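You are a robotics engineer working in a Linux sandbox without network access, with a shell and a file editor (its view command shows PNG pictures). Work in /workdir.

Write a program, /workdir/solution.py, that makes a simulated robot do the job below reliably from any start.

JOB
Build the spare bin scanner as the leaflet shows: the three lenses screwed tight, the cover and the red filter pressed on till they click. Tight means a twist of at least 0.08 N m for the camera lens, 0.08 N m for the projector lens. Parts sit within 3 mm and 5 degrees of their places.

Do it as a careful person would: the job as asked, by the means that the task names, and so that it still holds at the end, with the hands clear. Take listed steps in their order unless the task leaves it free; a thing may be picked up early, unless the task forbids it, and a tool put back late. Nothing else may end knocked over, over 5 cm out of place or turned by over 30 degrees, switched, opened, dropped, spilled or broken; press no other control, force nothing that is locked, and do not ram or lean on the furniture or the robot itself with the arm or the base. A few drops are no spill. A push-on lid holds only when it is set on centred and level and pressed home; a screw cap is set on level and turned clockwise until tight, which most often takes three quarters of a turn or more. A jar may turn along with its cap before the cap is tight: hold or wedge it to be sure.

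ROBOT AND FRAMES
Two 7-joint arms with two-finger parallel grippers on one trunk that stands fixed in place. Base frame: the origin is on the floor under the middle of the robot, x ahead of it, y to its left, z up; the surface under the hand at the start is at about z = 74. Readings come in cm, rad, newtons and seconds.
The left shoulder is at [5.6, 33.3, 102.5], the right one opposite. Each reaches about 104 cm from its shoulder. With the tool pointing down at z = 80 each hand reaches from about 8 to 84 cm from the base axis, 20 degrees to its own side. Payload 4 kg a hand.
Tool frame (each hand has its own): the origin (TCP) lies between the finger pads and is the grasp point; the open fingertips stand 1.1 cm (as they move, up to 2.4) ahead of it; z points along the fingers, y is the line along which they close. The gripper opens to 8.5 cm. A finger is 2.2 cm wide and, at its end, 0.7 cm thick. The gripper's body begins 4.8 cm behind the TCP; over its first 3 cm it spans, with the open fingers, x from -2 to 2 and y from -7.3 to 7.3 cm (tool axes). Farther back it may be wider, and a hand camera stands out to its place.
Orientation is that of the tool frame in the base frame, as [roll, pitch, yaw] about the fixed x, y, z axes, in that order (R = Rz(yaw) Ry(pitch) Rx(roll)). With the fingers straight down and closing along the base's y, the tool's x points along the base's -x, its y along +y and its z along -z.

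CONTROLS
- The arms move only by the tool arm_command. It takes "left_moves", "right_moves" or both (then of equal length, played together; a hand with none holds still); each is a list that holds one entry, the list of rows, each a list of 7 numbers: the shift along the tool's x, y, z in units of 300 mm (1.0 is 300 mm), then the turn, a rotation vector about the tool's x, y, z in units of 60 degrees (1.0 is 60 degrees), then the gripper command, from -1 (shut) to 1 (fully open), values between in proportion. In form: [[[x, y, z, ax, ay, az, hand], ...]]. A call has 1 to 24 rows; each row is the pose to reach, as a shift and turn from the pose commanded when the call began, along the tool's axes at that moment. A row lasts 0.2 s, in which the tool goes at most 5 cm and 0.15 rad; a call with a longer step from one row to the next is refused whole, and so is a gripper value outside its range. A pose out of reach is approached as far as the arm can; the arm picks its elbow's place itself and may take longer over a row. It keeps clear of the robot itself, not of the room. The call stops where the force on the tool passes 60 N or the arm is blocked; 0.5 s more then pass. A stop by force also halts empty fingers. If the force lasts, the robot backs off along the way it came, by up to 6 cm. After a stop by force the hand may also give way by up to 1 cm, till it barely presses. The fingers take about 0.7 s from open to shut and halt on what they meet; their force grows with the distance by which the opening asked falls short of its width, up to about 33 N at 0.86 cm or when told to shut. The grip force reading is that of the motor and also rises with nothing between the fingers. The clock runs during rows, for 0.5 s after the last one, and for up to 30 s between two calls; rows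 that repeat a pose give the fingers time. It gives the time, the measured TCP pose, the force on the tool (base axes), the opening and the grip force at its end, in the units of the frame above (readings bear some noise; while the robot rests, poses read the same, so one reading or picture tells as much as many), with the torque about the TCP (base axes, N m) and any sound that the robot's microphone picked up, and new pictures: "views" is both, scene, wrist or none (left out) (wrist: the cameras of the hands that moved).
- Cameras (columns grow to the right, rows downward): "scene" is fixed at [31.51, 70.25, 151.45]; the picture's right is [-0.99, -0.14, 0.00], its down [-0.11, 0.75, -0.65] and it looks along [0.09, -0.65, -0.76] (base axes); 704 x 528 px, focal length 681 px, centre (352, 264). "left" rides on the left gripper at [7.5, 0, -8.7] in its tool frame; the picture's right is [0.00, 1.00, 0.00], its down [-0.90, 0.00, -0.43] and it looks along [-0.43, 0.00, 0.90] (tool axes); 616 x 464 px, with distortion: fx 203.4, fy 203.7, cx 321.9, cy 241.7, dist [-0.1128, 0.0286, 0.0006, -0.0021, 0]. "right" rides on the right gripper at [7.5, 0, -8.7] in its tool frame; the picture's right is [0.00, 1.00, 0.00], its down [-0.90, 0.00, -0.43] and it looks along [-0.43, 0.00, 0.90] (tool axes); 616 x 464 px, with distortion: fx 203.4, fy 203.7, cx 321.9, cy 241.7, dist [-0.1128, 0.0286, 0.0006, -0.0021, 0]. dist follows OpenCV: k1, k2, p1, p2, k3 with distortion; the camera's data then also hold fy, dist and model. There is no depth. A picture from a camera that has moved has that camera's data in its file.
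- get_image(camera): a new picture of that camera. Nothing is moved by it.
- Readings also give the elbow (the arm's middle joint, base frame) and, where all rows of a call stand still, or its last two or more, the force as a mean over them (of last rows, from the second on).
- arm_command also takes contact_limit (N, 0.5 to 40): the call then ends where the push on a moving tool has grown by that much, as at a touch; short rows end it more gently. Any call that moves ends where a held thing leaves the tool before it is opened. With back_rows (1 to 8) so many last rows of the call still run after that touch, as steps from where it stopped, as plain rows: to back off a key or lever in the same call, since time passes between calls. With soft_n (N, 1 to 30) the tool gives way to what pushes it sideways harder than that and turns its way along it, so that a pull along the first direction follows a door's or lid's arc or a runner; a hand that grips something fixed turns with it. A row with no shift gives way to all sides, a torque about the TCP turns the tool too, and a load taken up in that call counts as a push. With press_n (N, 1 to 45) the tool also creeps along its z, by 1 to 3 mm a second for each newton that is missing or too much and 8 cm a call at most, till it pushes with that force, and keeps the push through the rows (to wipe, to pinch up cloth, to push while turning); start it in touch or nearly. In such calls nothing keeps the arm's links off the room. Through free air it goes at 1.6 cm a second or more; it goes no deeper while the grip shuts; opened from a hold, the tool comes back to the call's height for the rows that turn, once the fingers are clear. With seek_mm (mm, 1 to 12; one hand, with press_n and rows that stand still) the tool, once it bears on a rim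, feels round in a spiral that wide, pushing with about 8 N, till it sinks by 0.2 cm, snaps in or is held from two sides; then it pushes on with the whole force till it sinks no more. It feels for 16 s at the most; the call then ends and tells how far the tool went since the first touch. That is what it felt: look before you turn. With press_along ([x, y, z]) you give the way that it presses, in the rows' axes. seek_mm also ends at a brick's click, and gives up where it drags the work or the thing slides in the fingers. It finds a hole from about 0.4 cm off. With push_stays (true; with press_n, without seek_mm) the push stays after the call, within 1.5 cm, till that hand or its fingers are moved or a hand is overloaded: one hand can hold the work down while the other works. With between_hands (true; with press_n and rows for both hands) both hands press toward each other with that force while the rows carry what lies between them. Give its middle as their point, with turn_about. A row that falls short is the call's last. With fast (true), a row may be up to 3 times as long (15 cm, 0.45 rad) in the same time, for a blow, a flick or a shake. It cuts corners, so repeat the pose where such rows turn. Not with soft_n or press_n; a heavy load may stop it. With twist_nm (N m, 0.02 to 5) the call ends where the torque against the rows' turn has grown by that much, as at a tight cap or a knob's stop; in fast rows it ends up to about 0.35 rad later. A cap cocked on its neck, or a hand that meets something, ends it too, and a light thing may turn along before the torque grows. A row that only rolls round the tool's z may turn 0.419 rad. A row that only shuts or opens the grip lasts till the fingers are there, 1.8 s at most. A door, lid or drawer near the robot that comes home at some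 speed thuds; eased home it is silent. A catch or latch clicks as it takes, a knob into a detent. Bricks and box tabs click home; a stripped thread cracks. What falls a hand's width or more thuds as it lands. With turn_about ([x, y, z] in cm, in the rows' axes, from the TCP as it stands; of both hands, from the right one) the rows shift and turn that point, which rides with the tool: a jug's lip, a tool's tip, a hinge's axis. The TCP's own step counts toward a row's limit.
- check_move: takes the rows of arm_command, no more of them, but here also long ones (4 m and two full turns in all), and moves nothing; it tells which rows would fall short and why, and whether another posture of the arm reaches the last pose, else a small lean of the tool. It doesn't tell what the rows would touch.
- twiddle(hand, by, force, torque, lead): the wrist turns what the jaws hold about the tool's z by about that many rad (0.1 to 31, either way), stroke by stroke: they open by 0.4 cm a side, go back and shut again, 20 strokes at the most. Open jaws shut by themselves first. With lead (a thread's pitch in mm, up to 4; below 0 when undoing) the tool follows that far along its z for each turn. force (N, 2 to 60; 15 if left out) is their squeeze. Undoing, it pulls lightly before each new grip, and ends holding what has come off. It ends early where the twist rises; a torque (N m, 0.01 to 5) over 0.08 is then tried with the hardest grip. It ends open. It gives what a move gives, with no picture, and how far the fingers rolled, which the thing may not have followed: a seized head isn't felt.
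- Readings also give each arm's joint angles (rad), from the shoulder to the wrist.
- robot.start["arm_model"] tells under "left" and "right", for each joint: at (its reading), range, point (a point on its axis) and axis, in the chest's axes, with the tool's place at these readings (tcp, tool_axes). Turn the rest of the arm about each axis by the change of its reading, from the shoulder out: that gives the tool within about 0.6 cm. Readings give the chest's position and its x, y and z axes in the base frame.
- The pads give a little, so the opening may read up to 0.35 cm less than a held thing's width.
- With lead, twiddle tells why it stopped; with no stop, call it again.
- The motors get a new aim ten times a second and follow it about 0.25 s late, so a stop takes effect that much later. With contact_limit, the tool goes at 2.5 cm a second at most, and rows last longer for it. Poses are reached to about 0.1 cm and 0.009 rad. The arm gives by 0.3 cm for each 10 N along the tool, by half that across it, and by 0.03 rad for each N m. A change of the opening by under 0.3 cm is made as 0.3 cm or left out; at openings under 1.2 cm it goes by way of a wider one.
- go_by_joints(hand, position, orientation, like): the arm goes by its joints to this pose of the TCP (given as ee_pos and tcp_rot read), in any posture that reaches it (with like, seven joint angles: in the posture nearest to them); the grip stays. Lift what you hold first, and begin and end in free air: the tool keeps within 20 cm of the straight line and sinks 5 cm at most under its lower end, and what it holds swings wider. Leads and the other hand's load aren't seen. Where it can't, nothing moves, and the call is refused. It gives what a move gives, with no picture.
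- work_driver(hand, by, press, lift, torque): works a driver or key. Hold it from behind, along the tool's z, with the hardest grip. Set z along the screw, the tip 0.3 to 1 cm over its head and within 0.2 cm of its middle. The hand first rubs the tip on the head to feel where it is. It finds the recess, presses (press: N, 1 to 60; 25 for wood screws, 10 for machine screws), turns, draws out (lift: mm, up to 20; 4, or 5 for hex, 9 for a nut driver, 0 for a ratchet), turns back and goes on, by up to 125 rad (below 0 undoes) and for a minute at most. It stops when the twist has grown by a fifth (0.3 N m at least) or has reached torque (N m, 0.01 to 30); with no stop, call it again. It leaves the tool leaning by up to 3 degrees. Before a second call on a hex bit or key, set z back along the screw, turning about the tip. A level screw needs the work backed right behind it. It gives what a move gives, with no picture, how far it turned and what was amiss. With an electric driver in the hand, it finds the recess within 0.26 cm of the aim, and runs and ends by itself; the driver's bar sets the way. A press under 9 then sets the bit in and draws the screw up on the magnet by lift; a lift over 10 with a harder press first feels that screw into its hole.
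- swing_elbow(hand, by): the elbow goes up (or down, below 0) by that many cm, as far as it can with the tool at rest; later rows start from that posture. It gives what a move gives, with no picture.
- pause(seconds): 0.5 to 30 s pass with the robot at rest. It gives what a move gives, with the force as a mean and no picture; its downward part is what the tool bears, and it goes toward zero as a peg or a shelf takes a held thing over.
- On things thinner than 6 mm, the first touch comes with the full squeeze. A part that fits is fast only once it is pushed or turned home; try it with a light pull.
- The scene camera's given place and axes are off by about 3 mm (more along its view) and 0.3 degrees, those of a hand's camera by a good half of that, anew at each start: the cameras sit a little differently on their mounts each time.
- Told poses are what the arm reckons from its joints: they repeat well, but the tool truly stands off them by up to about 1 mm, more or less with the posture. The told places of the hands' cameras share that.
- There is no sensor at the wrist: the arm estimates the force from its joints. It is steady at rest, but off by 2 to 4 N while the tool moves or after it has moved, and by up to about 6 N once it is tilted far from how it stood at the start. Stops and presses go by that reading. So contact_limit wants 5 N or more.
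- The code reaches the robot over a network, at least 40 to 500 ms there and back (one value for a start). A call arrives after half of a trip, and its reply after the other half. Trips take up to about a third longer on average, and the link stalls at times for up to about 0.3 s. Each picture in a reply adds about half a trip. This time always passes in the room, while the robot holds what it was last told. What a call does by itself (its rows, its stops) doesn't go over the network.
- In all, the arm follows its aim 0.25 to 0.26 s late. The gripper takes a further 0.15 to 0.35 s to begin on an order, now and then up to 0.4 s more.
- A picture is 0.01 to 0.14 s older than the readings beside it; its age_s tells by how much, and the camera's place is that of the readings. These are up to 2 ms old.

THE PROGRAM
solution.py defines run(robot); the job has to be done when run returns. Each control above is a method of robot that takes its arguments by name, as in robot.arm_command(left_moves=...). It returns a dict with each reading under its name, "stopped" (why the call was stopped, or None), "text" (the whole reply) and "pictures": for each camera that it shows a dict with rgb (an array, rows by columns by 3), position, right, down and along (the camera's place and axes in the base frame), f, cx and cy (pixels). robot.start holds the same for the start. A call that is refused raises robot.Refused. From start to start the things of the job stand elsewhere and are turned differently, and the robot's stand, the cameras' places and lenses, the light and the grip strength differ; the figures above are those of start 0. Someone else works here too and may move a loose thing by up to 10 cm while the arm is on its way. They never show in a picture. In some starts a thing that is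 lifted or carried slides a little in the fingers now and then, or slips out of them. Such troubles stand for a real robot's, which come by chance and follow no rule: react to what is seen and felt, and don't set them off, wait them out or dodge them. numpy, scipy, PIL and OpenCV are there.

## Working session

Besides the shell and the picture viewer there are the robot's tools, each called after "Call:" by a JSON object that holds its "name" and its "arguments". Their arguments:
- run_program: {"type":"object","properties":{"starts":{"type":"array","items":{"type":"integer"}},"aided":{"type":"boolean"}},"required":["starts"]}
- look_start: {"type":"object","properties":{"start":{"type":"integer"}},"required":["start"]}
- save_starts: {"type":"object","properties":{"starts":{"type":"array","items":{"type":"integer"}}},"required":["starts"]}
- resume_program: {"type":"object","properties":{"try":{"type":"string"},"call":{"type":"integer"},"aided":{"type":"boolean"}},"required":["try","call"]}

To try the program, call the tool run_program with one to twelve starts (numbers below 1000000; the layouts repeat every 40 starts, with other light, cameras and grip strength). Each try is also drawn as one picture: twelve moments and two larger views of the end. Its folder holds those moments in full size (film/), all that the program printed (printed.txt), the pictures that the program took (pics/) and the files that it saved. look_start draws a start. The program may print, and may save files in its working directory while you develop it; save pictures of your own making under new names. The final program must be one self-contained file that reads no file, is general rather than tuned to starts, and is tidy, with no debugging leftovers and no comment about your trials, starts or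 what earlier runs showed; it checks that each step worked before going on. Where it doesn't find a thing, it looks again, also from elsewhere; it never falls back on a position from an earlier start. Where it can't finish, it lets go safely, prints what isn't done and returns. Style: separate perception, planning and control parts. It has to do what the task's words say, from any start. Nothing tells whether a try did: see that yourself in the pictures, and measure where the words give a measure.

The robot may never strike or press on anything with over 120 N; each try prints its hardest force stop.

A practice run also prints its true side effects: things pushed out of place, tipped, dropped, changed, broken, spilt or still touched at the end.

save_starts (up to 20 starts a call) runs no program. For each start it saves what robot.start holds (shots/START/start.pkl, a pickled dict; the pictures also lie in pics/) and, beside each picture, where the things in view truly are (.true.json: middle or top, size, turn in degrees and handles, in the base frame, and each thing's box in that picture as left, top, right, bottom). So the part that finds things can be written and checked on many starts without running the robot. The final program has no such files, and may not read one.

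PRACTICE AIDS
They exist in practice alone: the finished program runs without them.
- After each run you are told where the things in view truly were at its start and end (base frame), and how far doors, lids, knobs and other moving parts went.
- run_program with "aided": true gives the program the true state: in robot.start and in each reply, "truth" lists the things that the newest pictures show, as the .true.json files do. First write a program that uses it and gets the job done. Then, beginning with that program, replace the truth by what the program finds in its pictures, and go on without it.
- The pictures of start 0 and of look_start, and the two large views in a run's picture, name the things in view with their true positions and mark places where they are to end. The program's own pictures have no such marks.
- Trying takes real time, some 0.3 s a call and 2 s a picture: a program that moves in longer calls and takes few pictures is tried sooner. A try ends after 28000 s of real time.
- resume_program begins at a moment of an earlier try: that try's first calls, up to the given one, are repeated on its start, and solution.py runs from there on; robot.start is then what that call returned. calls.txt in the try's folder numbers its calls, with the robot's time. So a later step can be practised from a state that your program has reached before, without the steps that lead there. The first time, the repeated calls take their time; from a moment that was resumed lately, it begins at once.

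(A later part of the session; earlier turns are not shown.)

```bash
cd /workdir && cat src/45_parts.py src/48_world.py
```

```text
FLAT = (BOARD, CHASSIS, COVER, SCANNER)         # things that a part may lie on


def resting_turns(shape, tilts):
    """Turns of a part with these tilts (degrees), about 25 degrees apart."""
    spins = np.arange(0, 2 * np.pi / shape.symmetry - 0.01, np.pi / 8) if shape.symmetry else [0]
    leans = [tilt * DEG * np.array([np.cos(a), np.sin(a), 0]) for tilt in tilts
             for a in np.linspace(0, 2 * np.pi, max(1, round(13 * np.sin(tilt * DEG))), endpoint=False)]
    return (pose(turn=leans)[:, None] @ pose(turn=np.outer(spins, UP))).reshape(-1, 4, 4)


def ground_under(points, things):
    """Height of the table, or of the flat things on it, under points."""
    height = np.full(points.shape[:-1], TABLE_TOP)
    for thing in things:
        if thing.shape in FLAT:
            local = apply(inverse(thing.pose), points)[..., :2]
            for lo, hi in thing.shape.boxes:
                over = np.all((local > lo[:2]) & (local < hi[:2]), axis=-1)
                height = np.where(over, np.maximum(height, thing.pose[2, 3] + hi[2]), height)
            for x, half_x, half_y in POCKETS if thing.shape is CHASSIS else ():
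                over = np.all(np.abs(local - (x, 0)) < (half_x + 0.2, half_y + 0.2), axis=-1)
                height = np.where(over, thing.pose[2, 3] + 1.0, height)
    return height


def height_over_ground(shape, poses, things):
    points = apply(poses, shape.skin)
    return np.min(points[..., 2] - ground_under(points, things), axis=-1)


def best_views(views, point, count):
    """Near views of a point from differing directions."""
    around = point + lattice((-1.5, -1.5, 0), (1.5, 1.5, 1.5), 1.5)
    merit = np.array([view.sees(around).mean() ** 2 / length(view.eye - point) for view in views])
    sight = unit(np.reshape([view.eye for view in views], (-1, 3)) - point)
    chosen = []
    while len(chosen) < count and np.any(merit > 0.002):
        chosen.append(merit.argmax())
        merit *= ramp(length(sight - sight[chosen[-1]]), 0, 0.35)
    return [views[i] for i in chosen]


def distinct(shape, poses, score, count):
    """The best poses of a stack, no two alike."""
    middles, chosen = apply(poses, [shape.middle])[:, 0], []
    for i in np.argsort(-score):
        spin = wrap(yaw_of(inverse(poses[chosen]) @ poses[i]) * shape.symmetry)
        alike = (length(middles[chosen] - middles[i]) < 0.25) & (poses[chosen, :3, 2] @ poses[i, :3, 2] > 0.99)
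        if not np.any(alike & (np.abs(spin) < 0.3)):
            chosen.append(i)
        if len(chosen) == count:
            break
    return poses[chosen]


def rank(shape, poses, views, things):
    """Like judge, and poses count for less that float, lie in another thing or stand on their head."""
    score, share, sought = judge(shape, poses, views)
    share = share * np.minimum(sought / (0.28 * shape.edges[:, 6] @ shape.edges[:, 7]), 1)
    off = np.clip(np.abs(height_over_ground(shape, poses, things)) - 0.3, 0, 1)
    core = apply(poses, (shape.corners[::3] + shape.middle) / 2)
    for thing in things:
        if thing.shape not in FLAT:
            off += 3 * np.mean(thing.clearance(core) < 0, axis=1)
    return score - 2.5 * off - 1.5 * ramp(tilt_of(poses), 100 * DEG, 120 * DEG), share - 0.1 * off


def spill(shape, poses, views, spot):
    """How much of the part's colour that the pictures show round a spot lies outside the part's outline."""
    if shape.colour not in ('orange', 'red'):
        return 0.0
    outside, total = 0.0, 8.0
    for view in views:
        around = spot + lattice((-2.8, -2.8, 0), (2.8, 2.8, 0), 0.4) @ view.camera[:3, :3].T
        around = around[(likeness(view.colours(view.project(around)), shape.colour) > 0.7) & view.sees(around)]
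        beyond = apply(inverse(poses), around + 6 * unit(around - view.eye))
        outside += np.sum(~shape.hides(beyond, apply(inverse(poses), [view.eye]), skin=-0.12), 1)
        total += len(around)
    return outside / total


def set_down(shape, turns, places, things):
    """Poses with these turns that touch the ground under these places."""
    poses = shifted(turns, places - apply(turns, [shape.middle])[:, 0])
    return shifted(poses, -np.outer(height_over_ground(shape, poses, things), UP))


def first_guesses(shape, spot, known, things, chance):
    """Poses from which to begin a fit; the cover is too long to turn much as it falls."""
    if shape is COVER:
        yaws, leans = chance.normal(yaw_of(known), 0.1, 2000), chance.normal(0, (0.4, 0.05, 0), (2000, 3))
        turns, scatter = pose(turn=np.outer(yaws, UP)) @ pose(turn=leans), 4.0
    else:
        turns, scatter = np.concatenate([resting_turns(shape, (0, 0, 0, 0, 20, 20, 40, 65, 90))] * (1 if shape.symmetry else 3)), 0.5
    return set_down(shape, turns, spot + chance.normal(0, scatter, (len(turns), 3)), things)


def further_guesses(shape, best, things, chance):
    """Poses that look much like the best ones so far."""
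    if shape is COVER:
        return np.repeat(best, 100, 0) @ pose(*chance.normal(0, [[(3, 0.8, 0.4)], [(0.2, 0.01, 0.01)]], (2, 100 * len(best), 3)))
    quarters = pose(turn=np.vstack([np.eye(3) * k * np.pi / 2 for k in (0, 0, 1, 2, 3)]))
    turns = (best[[0, 0, 0, -2, -1], None] @ quarters).reshape(-1, 4, 4)
    turns = pose(turn=chance.normal(0, 0.15, (len(turns), 3))) @ turns
    return set_down(shape, turns, apply(best[0], shape.middle) + chance.normal(0, 0.35, (len(turns), 3)), things)


def fit_part(shape, spot, views, things, known=None):
    """Finds how a part lies at about this spot, among other things; a pose that it is known to have had helps."""
    near = [thing for thing in things if thing.clearance(spot) < 6 + shape.size.max() / 2]
    screened = best_views([view.among(near) for view in views], spot + 3 * UP * (shape is COVER), 4)
    if not screened:
        return None
    quick = [view.among([]) for view in screened[:2]]
    chance = np.random.default_rng(len(views))

    def improve(poses, stages):
        for used, reaches, keep in stages:
            poses = refine(shape, poses, used, reaches)
            score = rank(shape, poses, used, near)[0] - 15 * spill(shape, poses, used[:2], spot)
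            poses = distinct(shape, poses, score, keep)
        return poses

    poses = first_guesses(shape, spot, known, near, chance)
    best = improve(poses, ((quick, (7, 5), 40), (screened[:3], (4, 3), 10), (screened, (2.5, 2), 3)))
    if known is not None:
        best = np.concatenate([best, known[None]])
    for _ in range(3):
        before, poses = best[0], np.concatenate([best, further_guesses(shape, best, near, chance)])
        best = improve(poses, ((screened[:3], (5, 3), 10), (screened, (2.5, 2, 1.5), 3)))
        if distance(best[0], before) < 0.15 and best[0, :3, 2] @ before[:3, 2] > 0.995:
            break
    fit = Thing(shape, best[0], rank(shape, best[:1], screened, near)[1][0], resting=False)
    return come_to_rest(fit, screened, things)


def set_flat(shape, T, things):
    """The nearest pose in which a part rests flat on the ground; None if there is none close by."""
    upward = T[2, :3]
    faces = np.eye(3) if shape.symmetry else np.array([UP, unit(upward * (1, 1, 0))])
    face = faces[np.abs(faces @ upward).argmax()]
    if abs(face @ upward) < np.cos(11 * DEG):
        return None
    flat = turned(T, turn_onto(T[:3, :3] @ face * np.sign(face @ upward), UP), apply(T, shape.middle))
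    flat = shifted(flat, -UP * height_over_ground(shape, flat, things))
    gap = apply(flat, shape.corners)[:, 2].min() - ground_under(apply(flat, shape.middle), things)
    return flat if gap < 0.1 else None


def come_to_rest(part, views, things):
    """The part resting flat on the ground if the pictures bear that out, else as it was fitted."""
    flat = set_flat(part.shape, part.pose, things)
    if flat is not None:
        flat = refine(part.shape, flat[None], views, (3, 2, 1.5), STANDING)
        share = judge(part.shape, np.array([flat[0], part.pose]), views)[1]
        if share[0] > 0.8 * share[1]:
            return Thing(part.shape, flat[0], part.share)
    return part


def blueness(card, views):
    """Above zero if a card at this pose looks blue, below zero if it looks green."""
    samples, total, weights = GREEN_CARD.patches[GREEN_CARD.patches[:, 6] > 0], 0.0, 1.0
    for view in views:
        points = apply(card, samples[:, :3])
        weight = ramp(np.sum(unit(view.eye - points) * (samples[:, 3:6] @ card[:3, :3].T), -1), 0.1, 0.5) * view.sees(points)
        _, green, blue = view.colours(view.project(points)).T
        total, weights = total + weight @ ((blue - green) / (blue + green) - 0.04), weights + weight.sum()
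    return total / weights


def cards_in_rack(views, board):
    """The cards that stand in the rack's slots."""
    slots = board.pose @ pose([(-27.2, y, 1.0) for y in (6.0, -4.0)])
    views = [view.among([board]) for view in best_views(views, slots[:, :3, 3].mean(0), 4)]
    if not views:
        return []
    slots = refine(GREEN_CARD, slots, views, (3, 2, 1.5), (0.3, 0.3, 0.001, 1e-4, 1e-4, 0.03))
    share = np.maximum(*(judge(shape, slots, views)[1] for shape in CARDS))
    blue = np.array([blueness(slot, views) for slot in slots]) * (share > SURE)
    return [Thing(BLUE_CARD if blue[i] > blue[1 - i] else GREEN_CARD, slots[i], share[i]) for i in (0, 1) if share[i] > SURE]


class Spots:
    """Places in a stretch of the table where something small stands out, and the colours there."""

    NAMES = ('orange', 'red', 'green', 'blue', 'black', 'pale')

    def __init__(self, views, things, middle, half):
        self.level = Level(middle, half, BOARD_TOP)
        self.level.points[..., 2] = np.maximum(ground_under(self.level.points, things), BOARD_TOP) + 1.2
        self.maps = dict(zip(('corners',) + self.NAMES, np.moveaxis(self.level.mean(views, self._features), -1, 0)))

    def _features(self, colours):
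        inside = cv2.erode((colours.max(-1) > 0.04).astype(np.float32), np.ones((5, 5)))
        xx, xy, yy = np.moveaxis(self.level.smooth(slope_tensor(colours) * inside[..., None], 0.8), -1, 0)
        least = (xx + yy) / 2 - np.sqrt((xx - yy) ** 2 / 4 + xy * xy)
        return np.stack([least / (least + 0.12)] + [likeness(colours, name) for name in self.NAMES], -1)

    def of(self, colour, things, count):
        """The likeliest spots for a part of this colour, clear of the things known."""
        level = self.level
        evidence = level.smooth(self.maps[colour], 0.9)
        if colour in ('black', 'pale'):
            evidence = self.maps['corners'] * (0.3 + np.minimum(evidence, 0.45))
        for thing in things:
            if thing.shape is not BOARD:
                under = level.points - UP * (1.1 if thing.shape in FLAT else 0.0)
                evidence = evidence * (0.1 + 0.9 * ramp(thing.clearance(under), 0.0, 0.9))
        evidence = level.smooth(evidence, 1.0 if colour == 'pale' else 0.4)
        return [level.points[cell] for cell in level.peaks(evidence, 3.0, count, 0.03)]


SURE, LIKELY = 0.5, 0.36                        # shares of a fit


def find_parts(wanted, views, things, middle, half, hints):
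    """Searches a stretch of the table for the wanted small parts, apart from the things known; hints are likely poses."""
    spots, found = Spots(views, things, middle, half), []
    for colour in ('green', 'blue', 'orange', 'red', 'black', 'pale'):
        missing = [shape for shape in wanted if shape.colour.replace('silver', 'pale') == colour]
        fits = []
        for count, spot in enumerate(spots.of(colour, things + found, len(missing) + 3) if missing else [], 1):
            fits += filter(None, (fit_part(shape, spot, views, things + found) for shape in dict.fromkeys(missing)))
            chosen = choose(missing, fits)
            if len(chosen) == len(missing) and min(fit.share for fit in chosen) > SURE - 0.05 * (count - len(missing)):
                break
        found += choose(missing, fits + fit_hints(missing, hints, views, things + found))
    return found


def find_cover(views, things, board, scanner, hints):
    """The cover, flat on the board or else as it may have fallen."""
    T, share = find_on_board(COVER, [view.without([scanner]) for view in views], board.pose)
    fits = [Thing(COVER, T, share)] + fit_hints([COVER], hints, views, things)
    return choose([COVER], [fit for fit in fits if fit.share > 0.42])


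def fit_hints(wanted, hints, views, things):
    return list(filter(None, (fit_part(hint.shape, hint.middle, views, things, hint.pose) for hint in hints if hint.shape in wanted)))


def choose(wanted, fits):
    """The best fits, one for each wanted shape and no two at one place."""
    wanted, chosen = list(wanted), []
    for fit in sorted(fits, key=lambda fit: -fit.share):
        if fit.shape in wanted and fit.share > LIKELY and all(length(fit.middle - c.middle) > 2.3 for c in chosen):
            wanted.remove(fit.shape)
            chosen.append(fit)
    return chosen


# ======================================================================
# Perception: what is known of the table
# ======================================================================

def closer_fit(shape, T, views, leeway, scatter):
    """A known pose made exact by new views: the pose and its share."""
    starts = shifted(np.tile(T, (9, 1, 1)), scatter * lattice((-1, -1, 0), (1, 1, 0), 1))
    poses = refine(shape, starts, views, (5, 4, 3, 2, 1.5), leeway)
    score, share, _ = judge(shape, poses, views)
    return poses[score.argmax()], share[score.argmax()]


def agree(part, T, within, tilt):
    """Whether a fitted pose is about that of an upright part."""
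    return length(apply(T, part.shape.middle) - part.middle) < within and tilt_of(T) < tilt


def well_known(part):
    """Whether a part can be gripped without a study; cards and the heat sink look much alike in other poses."""
    return bool(part.views) or part.resting and part.share > SURE and part.shape not in CARDS + (HEAT_SINK,)


class World:
    """The things on the table, and the parts that are still to be fitted."""

    def __init__(self, needed, fixed):
        self.needed, self.fixed = list(needed), list(fixed)
        self.board = self.scanner = None
        self.slots = dict(zip(CARDS, SLOTS))
        self.loose, self.fitted = [], []        # the fitted parts' poses are in the scanner's frame

    def seated(self):
        return [Thing(part.shape, self.scanner.pose @ part.pose) for part in self.fitted]

    def things(self, but=None):
        known = [self.board, self.scanner] + self.fixed + self.seated() + self.loose
        return [thing for thing in known if thing is not None and thing is not but]

    def around(self, thing):
        return [other for other in self.things(thing) if other.clearance(thing.middle) < 8 + thing.shape.size.max() / 2]

    def missing(self):
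        return list((Counter(self.needed) - Counter(part.shape for part in self.loose)).elements())

    def scanner_top(self):
        return max(apply(thing.pose, thing.shape.corners)[:, 2].max() for thing in [self.scanner] + self.seated())

    def note_fitted(self, part):
        self.needed.remove(part.shape)
        if part.shape is COVER:
            self.scanner.shape, self.fitted = SCANNER, []
        else:
            self.fitted.append(Thing(part.shape, inverse(self.scanner.pose) @ part.pose))

    def find_board(self, views):
        T, share = find_board(views)
        if share > 0.3:
            self.board = Thing(BOARD, T, share)
        return share > 0.3

    def find_surroundings(self, views):
        basket, leaflet, shirt = (find(views, self.board.pose) for find in (find_basket, find_leaflet, find_cloth))
        found = [Thing(BASKET, basket), Thing(LEAFLET, leaflet), Thing(shirt, pose())]
        self.fixed += [thing for thing in found if thing.shape is not None and thing.pose is not None]

    def find_scanner(self, views):
        shape = self.scanner.shape if self.scanner else CHASSIS
        T, share = find_on_board(shape, views, self.board.pose)
        if share > LIKELY:
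            self.scanner = Thing(shape, T, share)
        return share > LIKELY

    def read_marks(self, views):
        """Which slot has the green mark beside it, and which the blue."""
        marks = apply(self.scanner.pose, [(x, -3.4, 0.62) for x in SLOTS])
        votes = 0
        for view in views:
            colours = view.colours(view.project(marks))
            votes += (likeness(colours, 'green') - likeness(colours, 'blue')) * view.among([self.scanner]).sees(marks) @ (1, -1)
        self.slots = dict(zip(CARDS, SLOTS if votes >= 0 else SLOTS[::-1]))

    def check_scanner(self, view, load=None):
        """Makes the scanner's pose exact for this hand; false if the view doesn't show it there."""
        screens = self.around(self.scanner) + ([Thing(load.shape, view.tool @ load.pose)] if load else [])
        T, share = closer_fit(self.scanner.shape, self.scanner.pose, [view.among(screens)], (1, 1, 0.1, 0.002, 0.002, 0.1), 0.2)
        if share > SURE:
            self.scanner.pose, self.scanner.share = flat_pose(T[0, 3], T[1, 3], BOARD_TOP, yaw_of(T)), share
        return share > SURE

    def check_part(self, part, views):
        """Makes a part's pose exact; false if the new views don't show it there."""
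        views, earlier = ([view.among(self.around(part)) for view in some] for some in (views, part.views))
        leeway = (1, 1, 0.06, 1e-4, 1e-4, 0.5) if part.resting else (0.5, 0.5, 0.3, 0.15, 0.15, 0.15)
        T, _ = closer_fit(part.shape, part.pose, views + earlier, leeway, 0.15 if earlier else 0.35)
        share = judge(part.shape, T[None], views)[1][0]
        if share > LIKELY:
            part.pose, part.share = shifted(T, part.resting * (part.pose - T)[2, 3] * UP), share
        return share > LIKELY

    def study(self, part, views):
        """Fits a part anew from close views; false if they don't show it."""
        self.loose.remove(part)
        found = part if stands_in_slot(part) else fit_part(part.shape, part.middle, views, self.things(), part.pose)
        if not (views and found and found.share > LIKELY and self.check_part(found, views)):
            return False
        if found.shape in CARDS and (blueness(found.pose, views) > 0) != (found.shape is BLUE_CARD):
            return False
        found.views = tuple(views)
        self.loose.append(found)
        return True

    def plainly_seated(self, part, view):
        """Whether one view leaves no doubt that a part has this pose."""
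        T, share = closer_fit(part.shape, part.pose, [view.among(self.around(part))], (0.3, 0.3, 0.3, 0.1, 0.1, 0.05), 0.08)
        return share > 0.62 and agree(part, T, 0.4, 4 * DEG)

    def best_seen_seated(self, part, views):
        """Whether of all poses near by, this one explains the views best."""
        found = fit_part(part.shape, part.middle, views, self.things(but=part), part.pose)
        return bool(found) and found.share > LIKELY and agree(part, found.pose, 0.6, (15 if part.shape in CARDS else 9) * DEG)

    def search(self, views, middle, half, hints=()):
        """Forgets the loose parts that these views show to be gone, and seeks the missing ones in a stretch of the table."""
        for part in list(self.loose):
            showing = best_views([view.among(self.around(part)) for view in views], part.middle, 3)
            if len(showing) > 1 and np.all(np.abs(part.middle[:2] - middle[:2]) < half) and not self.check_part(part, showing):
                self.loose.remove(part)
        if COVER in self.missing():
            self.loose += find_cover(views, self.things(), self.board, self.scanner, hints)
        if set(CARDS) & set(self.missing()):
            self.loose += [card for card in cards_in_rack(views, self.board) if card.shape in self.missing()
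                           and all(other.clearance(card.middle) > 0.1 for other in self.loose)]
        wanted = [shape for shape in self.missing() if shape is not COVER]
        if wanted:
            self.loose += find_parts(wanted, views, self.things(), middle, half, hints)
```

```bash
cd /workdir && cat src/50_reach.py src/55_grasps.py
```

```text
# ======================================================================
# Planning: where a hand can go
# ======================================================================

DOWN = pose(turn=(0, np.pi, 0))                 # fingers down, camera toward the robot
CLUTTER = Thing(Shape('clutter', 2.0).solid((0, -90, TABLE_TOP), (110, 90, 79.0)), pose())      # room for any loose part


def tool_down(at, roll, lean=(0, 0, 0)):
    return pose(at, lean) @ pose(turn=np.multiply.outer(roll, UP)) @ DOWN


def lean_of(tools):
    return np.arccos(np.clip(-tools[..., 2, 2], -1, 1))


def backed(tools, by):
    return tools @ pose((0, 0, -by))


class Kinematics:
    """An arm with its elbow up."""

    EASY = np.array([(-2.4, 2.4), (-0.3, 1.9), (-1, 1), (0.45, 2.46), (-1.6, 1.6), (0.15, 1.9), (-2.55, 2.55)])

    def __init__(self, model, chest):
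        self.at, self.points = np.array(model['at']), apply(chest, model['point'])
        self.axes = unit(np.array(model['axis']) @ chest[:3, :3].T)
        tool = pose(model['tcp'])
        tool[:3, :3] = np.transpose(model['tool_axes'])
        self.tool, self.shoulder = chest @ tool, self.points[1]
        self.sign = np.sign(self.shoulder[1])

    def bearing(self, points):
        away = np.asarray(points) - self.shoulder
        return np.arctan2(away[..., 1], away[..., 0])

    def forward(self, joints):
        T, points, axes = np.tile(np.eye(4), (len(joints), 1, 1)), [], []
        for point, axis, turn in zip(self.points, self.axes, (joints - self.at).T):
            points.append(T[:, :3, :3] @ point + T[:, :3, 3])
            axes.append(T[:, :3, :3] @ axis)
            T = T @ pose(point, np.outer(turn, axis)) @ pose(-point)
        return T @ self.tool, np.stack(points, 1), np.stack(axes, 1)

    def solve(self, tools):
        """Joint angles for a stack of tool poses, and how far (rad) they stay inside their easy ranges."""
        joints, free = np.tile([0, 0.5, 0, 1.6, 0, 1.05, 0.0], (len(tools), 1)), [0, 1, 3, 4, 5]
        joints[:, 0] = self.axes[0, 2] * self.bearing(backed(tools, 31)[:, :3, 3])
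        for _ in range(12):
            T, points, axes = self.forward(joints)
            miss = np.c_[tools[:, :3, 3] - T[:, :3, 3], 30 * (tools[:, :3, 2] - T[:, :3, 2])]
            rates = np.concatenate([np.cross(axes, T[:, None, :3, 3] - points), 30 * np.cross(axes, T[:, None, :3, 2])], -1)
            rates = rates[:, free]
            step = np.linalg.solve(rates @ np.swapaxes(rates, 1, 2) + 2 * np.eye(5), rates @ miss[..., None])[..., 0]
            joints[:, free] += step / np.maximum(np.abs(step).max(1, keepdims=True) / 0.4, 1)
        joints[:, 6] = yaw_of(inverse(T) @ tools) * np.sign(np.sum(axes[:, 6] * T[:, :3, 2], 1))
        ease = np.minimum(joints - self.EASY[:, 0], self.EASY[:, 1] - joints).min(1)
        outward = np.minimum(tools[:, 1, 3] * self.sign, points[:, 5, 1] * self.sign)
        ease = np.minimum(ease, (outward + 30) / 60)            # the other arm waits on the far side
        return joints, np.where(length(miss) < 0.2, ease, -1.0)

    def ease(self, tools):
        return self.solve(tools)[1]


@lru_cache(maxsize=None)
def hand_points(opening):
    """Points on the hand's surface, and the margin that each wants."""
    boxes = finger_boxes(opening) + HAND_BOXES
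    grades = [(0.55, 0.1), (0.9, 0.15), (1.3, 0.3), (1.3, 0.3), (2.0, 0.4)] * 2 + [(2.5, 0.7), (5.0, 1.5), (2.0, 0.7), (4.0, 1.2)]
    points, margins = [], []
    for (lo, hi), (step, margin) in zip(boxes, grades):
        filled = lattice(lo, hi, step)
        points.append(filled[box_clearance(filled, lo, hi) > -0.01])
        margins += [margin] * len(points[-1])
    return np.vstack(points), np.array(margins)


def room(tools, opening, things, load=None, berth=0.0):
    """The spare room (cm, 3 at most) round a hand and its load at a stack of poses, less a berth round small parts."""
    points, margins = hand_points(round(float(opening), 1))
    if load is not None:
        skin = load.shape.skin[::1 + len(load.shape.skin) // 250]
        points, margins = np.vstack([points, apply(load.pose, skin)]), np.r_[margins, np.zeros(len(skin))]
    cloud = apply(tools, points).astype(np.float32)
    least = cloud[..., 2] - TABLE_TOP
    for thing in things:
        corners = apply(thing.pose, thing.shape.corners)
        lo, hi = corners.min(0) - 3.5, corners.max(0) + 3.5
        near = (cloud[..., 2] < hi[2]) & (cloud[..., 0] > lo[0]) & (cloud[..., 0] < hi[0])
        near &= (cloud[..., 1] > lo[1]) & (cloud[..., 1] < hi[1])
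        least[near] = np.minimum(least[near], thing.clearance(cloud[near]) - berth * (thing.shape.size.max() < 5))
    return np.minimum((least - margins).min(-1), 3.0)


def straight(start, goal, pace):
    """Poses along the straight way to a goal, one for each row of a command."""
    turn = turn_between(start, goal)
    count = int(max(distance(start, goal) / pace, length(turn) / 0.13)) + 1
    share = np.arange(1, count + 1)[:, None] / count
    return shifted(turned(np.tile(start, (count, 1, 1)), share * turn), share * (goal - start)[:3, 3])


def swing(arm, start, goal, pace):
    """Poses from start to goal that pass round the shoulder and roll the way that the wrist allows."""
    leans = [turn_onto(-UP, T[:3, 2]) if lean_of(T) > 1e-4 else np.zeros(3) for T in (start, goal)]
    rolls = [yaw_of(pose(turn=-lean) @ T @ DOWN) for lean, T in zip(leans, (start, goal))]
    ends = np.array([start[:3, 3], goal[:3, 3]])
    nearest = min(length((ends - arm.shoulder)[:, :2]).min(), 33.0)
    short, ways = wrap(rolls[1] - rolls[0]), []
    for roll in (short, short - np.copysign(2 * np.pi, short)):
        count = int(max(1.1 * distance(start, goal) / pace, (abs(roll) + length(leans[1] - leans[0])) / 0.14)) + 1
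        share = np.arange(1, count + 1)[:, None] / count
        at = ends[0] + share * (ends[1] - ends[0])
        away = (at - arm.shoulder) * (1, 1, 0)
        at += unit(away) * np.maximum(nearest - length(away), 0)[:, None]
        poses = tool_down(at, rolls[0] + share[:, 0] * roll, leans[0] + share * (leans[1] - leans[0]))
        if np.abs(np.diff(arm.solve(np.concatenate([start[None], poses]))[0][:, 6])).max() < np.pi:
            return poses
        ways.append(poses)
    return ways[0]


def route(arm, start, goal, opening, things, load=None, pace=4.4):
    """A way up, across and down that is as low as it can be while clear of all things."""
    best, best_room = None, -np.inf
    lowest = min(start[2, 3], goal[2, 3])
    for height in lowest + np.array([0, 2, 4, 6, 9, 13, 18]):
        top, over = (shifted(T, UP * max(height - T[2, 3], 0)) for T in (start, goal))
        across = swing(arm, top, over, pace)
        spare = room(swing(arm, top, over, 1.5) if len(across) < 8 else across, opening, things + [CLUTTER], load).min()
        if spare > best_room + 0.2:
            rise = [straight(start, top, pace), top[None]] if distance(start, top) > 0.1 else []
            fall = [over[None], straight(over, goal, 2.5)] if distance(over, goal) > 0.1 else []
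            best, best_room = np.concatenate(rise + [across] + fall), spare
        if spare > 1.8:
            break
    return best


def within_reach(arm, tools):
    """Tool poses moved toward or away from the shoulder to where the arm gets with ease."""
    away = (tools[:, :3, 3] - arm.shoulder) * (1, 1, 0)
    return shifted(tools, unit(away) * (np.clip(length(away), 28, 68) - length(away))[:, None])


def viewpoints(arm, point, opening, things, load=None, height=12.0, aside=6.0):
    """Tool poses from which the camera sees a point well, from this far aside and each from another side."""
    rolls = np.arange(12) * np.pi / 6
    for lift in (0, 4, 9):
        tools = within_reach(arm, tool_down(np.asarray(point) + UP * (height + lift), rolls) @ pose((aside - 7.5, 0, 0)))
        good = (arm.ease(tools) > 0.02) & (room(tools, opening, things + [CLUTTER], load) > 1.0)
        if good.sum() >= 5:
            break
    return tools[good]


def spread_out(arm, start, tools, count):
    """A few of the tool poses, about a quarter of a roll apart, in the order of the least rolling."""
    if len(tools) <= count:
        return tools
    wrist = arm.solve(np.concatenate([start[None], tools]))[0][:, 6]
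    now, wrist = wrist[0], wrist[1:]
    span = min(1.6 * (count - 1), np.ptp(wrist))
    middle = np.clip(now, wrist.min() + span / 2, wrist.max() - span / 2)
    wanted = middle + np.linspace(-span, span, count) / 2 * (1 if now < middle else -1)
    return tools[list(dict.fromkeys(np.abs(wrist - wanted[:, None]).argmin(1)))]


# ======================================================================
# Planning: grasps and moves
# ======================================================================

# Widths along the part's x and y (None: not gripped that way), height of the grip's middle,
# and how far the fingertips may reach past it; the first reach is the deepest one that lets the part be fitted.
GRIPS = {
    CAMERA_MODULE: ((2.9, 2.9), 1.5, (0.0, 0.6)),
    PROJECTOR_MODULE: ((4.4, 3.6), 1.5, (0.0, 0.6)),
    HEAT_SINK: ((2.4, 4.0), 1.4, (-0.1, 0.5)),
    GREEN_CARD: ((0.4, None), 1.5, (0.0, -0.4)),
    BLUE_CARD: ((0.4, None), 1.5, (0.0, -0.4)),
    CAMERA_LENS: ((3.0, 3.0), 1.85, (0.5, 0.0)),
    PROJECTOR_LENS: ((3.4, 3.4), 1.9, (0.5, 0.0)),
    FILTER: ((3.5, 3.5), 0.65, (0.35, 0.1, -0.1)),
    COVER: ((None, 5.6), 1.5, (0.2,)),
}
HOVER = 5.5                                     # the hand stops this far from a grasp to look
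SLACK = 0.9                                     # the fingers open this much wider than a part to leave it
STROKE = 2.6                                    # how far the wrist rolls in a stroke on a lens
STEEPEST = 47 * DEG                             # lean of a hand that sets a part down


@dataclass
class Grasp:
    """A way to hold a part, and (once tried out at a place) with which hand and how well."""
    hold: np.ndarray                            # the part's pose in the tool frame
    width: float
    fitting: bool                               # along the part's axis, as fitting it needs
    merit: float = 0.0
    side: str = None
    opening: float = 0.0
    sink: float = 0.0                           # the hand is sent this much lower, to bear on the ground

    def tool(self, poses):
        return poses @ inverse(self.hold)


@dataclass
class Move:
    part: Thing
    grasp: Grasp
    target: np.ndarray                          # the part's pose at the end
    final: bool                                 # to its seat, not to a stop on the way


@lru_cache(maxsize=None)
def grasps_of(shape):
    widths, height, reaches = GRIPS[shape]
    steps, out = np.arange(-12, 12) * 15 * DEG, []
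    spins = steps[::6] if shape.symmetry else steps[::2]
    offsets = (0, -2.5, 2.5) if shape is COVER else (0, -0.6, 0.6) if shape.symmetry and shape not in CARDS else (0,)
    for spin, pitch, reach, offset in itertools.product(spins, [0] if shape is COVER else steps, reaches, offsets):
        width = widths[int(abs(np.cos(spin)) > 0.5)]
        if width and not (offset and pitch):
            tool = pose(UP * height, UP * spin) @ pose(turn=(0, pitch, 0)) @ DOWN @ pose((offset, 0, reach - fingertip(width)))
            fitting = abs(pitch) <= (31 * DEG if shape in CARDS else 0) and reach <= reaches[0]
            telling = shape is HEAT_SINK and width < 3          # this width tells whether it stands or lies
            merit = 0.6 * reach - 0.3 * (offset != 0) + 0.6 * telling
            out.append(Grasp(inverse(tool), width, fitting, merit))
    if shape in CARDS:
        out += edge_grasps(shape)
    elif shape is not COVER:                    # by its two ends
        for spin, flip, reach in itertools.product(steps, (1, -1), (0.0, 0.6)):
            tool = pose(shape.middle, UP * spin) @ pose(turn=(flip * np.pi / 2, 0, 0))
            tool = tool @ pose((0, 0, reach - fingertip(shape.size[2])))
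            out.append(Grasp(inverse(tool), shape.size[2], False, 0.6 * reach - 0.5))
    return out


def edge_grasps(card):
    """Grasps for a card that lies flat: by two edges, with the fingertips (or a corner of each) on the ground."""
    out = []
    for face, roll in itertools.product((0, np.pi), (0, np.pi)):
        for pitch, height in itertools.product(np.arange(30, 76, 7.5) * DEG, (2.6, 2.0)):
            tool = pose(turn=UP * face) @ pose((0.1, 0, height), (0, pitch, 0)) @ DOWN
            tool = tool @ pose((-1.1, 0, -fingertip(4.0)), UP * roll)
            out.append(Grasp(inverse(tool), 4.0, pitch < 53 * DEG, 0.2 * height - 1.0, sink=0.38))
        for spin, width in ((0, 4.0), (np.pi / 2, 3.0)):
            tool = pose(turn=UP * face) @ pose((0.1, 0, 1.5), (0, np.pi / 2, 0)) @ DOWN
            out.append(Grasp(inverse(tool @ pose((0, 0, -fingertip(width)), UP * (roll + spin))), width, False, sink=0.38))
    return out


def resting_turn(shape, grasp, upright):
    """The turn in which a held part comes to rest, upright or else on its side, under the least lean of the hand."""
    back = -grasp.hold[2, :3] * (1, 1, 0) + (1e-3, 0, 0)
    if shape.symmetry:
        back = back * (np.abs(back) == np.abs(back).max())
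    return pose() if upright else pose(turn=turn_onto(unit(back), UP))


def standing_on(shape, turns, spots):
    """Poses with these turns whose middles are over the spots and whose lowest points are on them."""
    corners = apply(turns, shape.corners)
    foot = np.c_[apply(turns, [shape.middle])[:, 0, :2], corners[..., 2].min(1)]
    return shifted(turns, spots - foot)


class Planner:
    """Chooses how to get a part to its seat: straight there, or by way of standing it up somewhere."""

    def __init__(self, arms):
        self.arms = arms                        # kinematics by side
        self.busy = None                        # the side that is at work
        self.failed = []                        # sides and tool poses that came to nothing
        self.berth = 0.0                        # extra room between the fingers and other parts

    def next_move(self, part, seats, things, movable):
        """The next move toward fitting a part in one of the poses that its seat allows."""
        troubled = any(length(tool[:3, 3] - part.middle) < 4 for _, tool in self.failed)
        for self.berth in (0.5, 0.2, 0.0) if troubled else (0.2, 0.0):
            move = self.plan(part, seats, things) or self.clear_way(part, seats, things, movable)
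            if move:
                return move
        return None

    def plan(self, part, seats, things):
        part.pose = facing_its_lean(part)
        if stands_in_slot(part):
            return self.direct(part, seats, things)
        detours = (self.lay_out, self.stand_up) if part.shape in CARDS else (self.stand_up, self.lay_out)
        return next(filter(None, (way(part, seats, things) for way in (self.direct,) + detours)), None)

    @contextlib.contextmanager
    def trying(self, side, tool):
        """Remembers a tool pose if the work with it ends in trouble."""
        self.failed.append((side, tool))
        yield
        self.failed.pop()

    def doubt(self, side, tools):
        near = [(distance(tools, tool) < 2) & (length(turn_between(tools, tool)) < 0.3)
                for which, tool in self.failed if which == side]
        return 0.8 * np.sum(near, axis=0)

    def picks(self, part, things, wanted):
        """Those of the wanted grasps with which a hand can take a part where it is, the best first."""
        grasps = [grasp for grasp in grasps_of(part.shape) if wanted(grasp) and not (grasp.sink and stands_in_slot(part))]
        tools = part.pose @ inverse(np.array([grasp.hold for grasp in grasps]))
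        keep = lean_of(tools) < 62 * DEG
        grasps, tools, out = list(itertools.compress(grasps, keep)), tools[keep], []
        if not grasps:
            return out
        ease = {side: np.minimum(arm.ease(tools), arm.ease(backed(tools, HOVER))) for side, arm in self.arms.items()}
        handy = {side: 2 * np.minimum(ease[side], 0.3) + 0.1 * (side == self.busy) - self.doubt(side, tools)
                 + 0.02 * min(part.middle[1] * arm.sign, 0) for side, arm in self.arms.items()}
        widths = np.array([grasp.width for grasp in grasps])
        for width in np.unique(widths):
            rows = np.flatnonzero((widths == width) & (np.max(list(ease.values()), axis=0) > 0))
            shut = np.minimum(*(room(shifted(tools[rows], by * UP), width, things, berth=self.berth) for by in (0, 3)))
            rows, shut = rows[shut > 0], shut[shut > 0]
            for slack in (2.0, 1.3, 0.8):
                opening = max(width + slack, 1.3)
                spare = np.min([room(backed(tools[rows], by), opening, things, berth=self.berth) for by in (0, 2, HOVER)]
                               + [shut], axis=0)
                done = spare > (0 if slack < 1 else np.minimum(0.25, shut - 0.01))
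                for i, free in zip(rows[done], spare[done]):
                    merit = grasps[i].merit + 1.5 * min(free, 0.3 if part.shape is FILTER else 0.6) + 0.3 * slack
                    out += [replace(grasps[i], side=side, opening=opening, merit=merit - 0.4 * lean_of(tools[i]) + handy[side][i])
                            for side in ease if ease[side][i] > 0]
                rows, shut = rows[~done], shut[~done]
        return sorted(out, key=lambda grasp: -grasp.merit)

    def drops(self, grasp, targets, things, rolls=(0,)):
        """How well a hand with this grasp can leave its part at each of a stack of poses; -inf where it can't."""
        arm, tools = self.arms[grasp.side], grasp.tool(targets)
        ease = np.min([arm.ease(shifted(tools, HOVER * UP))] + [arm.ease(tools @ pose(turn=UP * roll)) for roll in rolls], 0)
        merit, tools = np.full(len(tools), -np.inf), tools[ease > 0]
        opening = max(grasp.width + SLACK, 1.3)
        spare = np.min([room(tools, grasp.width, things), room(backed(tools, 2.5), opening, things)]
                       + [room(tools @ pose(turn=UP * roll), opening, things) for roll in rolls], 0)
        good = 2 * np.minimum(ease[ease > 0], 0.4) + np.minimum(spare, 0.6) - self.doubt(grasp.side, tools)
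        merit[ease > 0] = np.where(spare > 0, good, -np.inf)
        return merit

    def roll_needed(self, part, grasp, targets):
        wrist = self.arms[grasp.side].solve(grasp.tool(np.concatenate([part.pose[None], targets])))[0][:, 6]
        return np.abs(wrist[1:] - wrist[0])

    def to_seat(self, part, grasps, seats, things):
        """The best move to a seat with one of these grasps."""
        best, best_merit = None, -np.inf
        rolls = np.linspace(0, STROKE, 5) if part.shape in LENSES else (0,)
        ends = shifted(seats, 0.45 * UP) if part.shape in CARDS else seats          # a card slides home by itself
        for grasp in grasps:
            total = grasp.merit + self.drops(grasp, ends, things, rolls) - 0.08 * self.roll_needed(part, grasp, seats)
            if total.max() > best_merit:
                best, best_merit = Move(part, grasp, seats[total.argmax()], True), total.max()
        return best

    def direct(self, part, seats, things):
        picks = self.picks(part, things, lambda grasp: grasp.fitting)
        tries = 8 if part.shape.symmetry else 2
        return self.to_seat(part, [grasp for side in self.arms for grasp in [g for g in picks if g.side == side][:tries]],
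                            seats, things)

    def stand_up(self, part, seats, things):
        """A move that leaves the part upright on a free spot from which it can go to its seat."""
        picks = self.picks(part, things, lambda grasp: lean_of(inverse(grasp.hold)) < STEEPEST)
        return self.stop_over(part, picks, things, True, lambda there: self.direct(there, seats, things))

    def lay_out(self, part, seats, things):
        """A move that leaves the part on its side on a free spot where it can be stood up."""
        def open_to_stand_up(there):
            if part.shape in CARDS:
                return self.direct(there, seats, things)
            there.pose = facing_its_lean(there)
            return self.picks(there, things, lambda grasp: lean_of(inverse(grasp.hold)) < STEEPEST
                              and abs(grasp.tool(there.pose)[2, 1]) < 0.3)

        if part.shape is COVER:
            return None
        return self.stop_over(part, self.picks(part, things, lambda grasp: True), things, False, open_to_stand_up)

    def stop_over(self, part, picks, things, upright, leads_on):
        """A move with one of these grasps to a free spot."""
        spots, options = free_spots(things, part.middle, part.shape), []
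        spins = pose(turn=np.outer(np.arange(12) * np.pi / 6, UP))
        if part.shape is COVER:
            spins = pose(turn=np.outer(yaw_of(part.pose) + np.arange(2) * np.pi, UP))
        if part.shape in CARDS and not upright:
            picks = [grasp for grasp in picks if grasp.width > 1]
        for grasp in varied(picks, 8) if len(spots) else []:
            turns = spins @ resting_turn(part.shape, grasp, upright)
            lean = lean_of(grasp.tool(turns[0]))
            if lean < STEEPEST + 10 * DEG:
                targets = standing_on(part.shape, np.tile(turns, (len(spots), 1, 1)), np.repeat(spots[:, :3], len(turns), 0))
                total = grasp.merit + self.drops(grasp, shifted(targets, 0.25 * UP), things) - 0.5 * lean
                total += np.repeat(spots[:, 3], len(turns)) - 0.08 * self.roll_needed(part, grasp, targets)
                options += [(total[i], grasp, targets[i]) for i in np.flatnonzero(np.isfinite(total))]
        tried = []
        for _, grasp, target in sorted(options, key=lambda option: -option[0]):
            there = Thing(part.shape, target)
            if len(tried) < 24 and not any(alike(there, other) for other in tried):
                tried.append(there)
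                if leads_on(there):
                    return Move(part, grasp, target, False)
        return None

    def set_aside(self, part, picks, things, leads_on=lambda there: True):
        return self.stop_over(part, picks, things, True, leads_on) or self.stop_over(part, picks, things, False, leads_on)

    def clear_way(self, part, seats, things, movable):
        """A move that takes away a loose neighbour which keeps the hands from a part or from its seat."""
        def nearness(other):
            return min(other.clearance(part.middle), other.clearance(seats[0, :3, 3]))

        for other in sorted(movable, key=nearness)[:3]:
            rest = [thing for thing in things if thing is not other]
            if nearness(other) < 10 and self.plan(part, seats, rest):
                other.pose = facing_its_lean(other)
                move = self.set_aside(other, self.picks(other, rest + [part], lambda grasp: True), rest + [part],
                                      lambda there: self.plan(part, seats, rest + [there]))
                if move:
                    return move
        return None


def alike(one, other):
    return length(one.middle - other.middle) < 1 and one.pose[:3, 2] @ other.pose[:3, 2] > 0.95


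def varied(picks, count):
    """The best grasps, with no more than two from the same hand and direction."""
    chosen = []
    for grasp in picks:
        if sum(other.side == grasp.side and length(turn_between(other.hold, grasp.hold)) < 0.2 for other in chosen) < 2:
            chosen.append(grasp)
        if len(chosen) == 2 * count:
            break
    return chosen


def facing_its_lean(part):
    """A part's pose; that of a round one is spun about its axis so that its y is level."""
    if part.shape.symmetry or abs(part.pose[2, 2]) > np.cos(DEG):
        return part.pose
    return part.pose @ pose(turn=UP * np.arctan2(part.pose[2, 1], part.pose[2, 0]))


def free_spots(things, near, shape, count=6):
    """Level places with room round them for a part: rows of x, y, z and merit."""
    board = next(thing for thing in things if thing.shape is BOARD)
    points = apply(board.pose, lattice((-46, -12, 0), (46, 14, 0), 2.0))
    heights = ground_under(points[:, None] + lattice((-3, -3, 0), (3, 3, 0), 1.5), things)
    points[:, 2] = heights[:, 0]
    points = points[(np.ptp(heights, axis=1) < 0.01) & (points[:, 2] < BOARD_TOP + 0.01)]
    along = lattice((-12, 0, 0), (12, 0, 0), 3.0) @ board.pose[:3, :3].T if shape is COVER else np.zeros((1, 3))
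    spare = np.min([thing.clearance(points[:, None] + along + UP * 0.5).min(1) for thing in things if thing is not board], 0)
    merit = np.where(spare > 3.5, 0.2 * np.minimum(spare, 7.5) - 0.01 * length(points - near), -np.inf)
    merit -= 0.04 * np.maximum(38 - points[:, 0], 0) + 0.02 * np.maximum(np.abs(points[:, 1]) - 18, 0)
    chosen = []
    while len(chosen) < count and merit.max() > -np.inf:
        chosen.append(np.r_[points[merit.argmax()], merit.max()])
        merit[length(points - chosen[-1][:3]) < 9] = -np.inf
    return np.reshape(chosen, (-1, 4))
```

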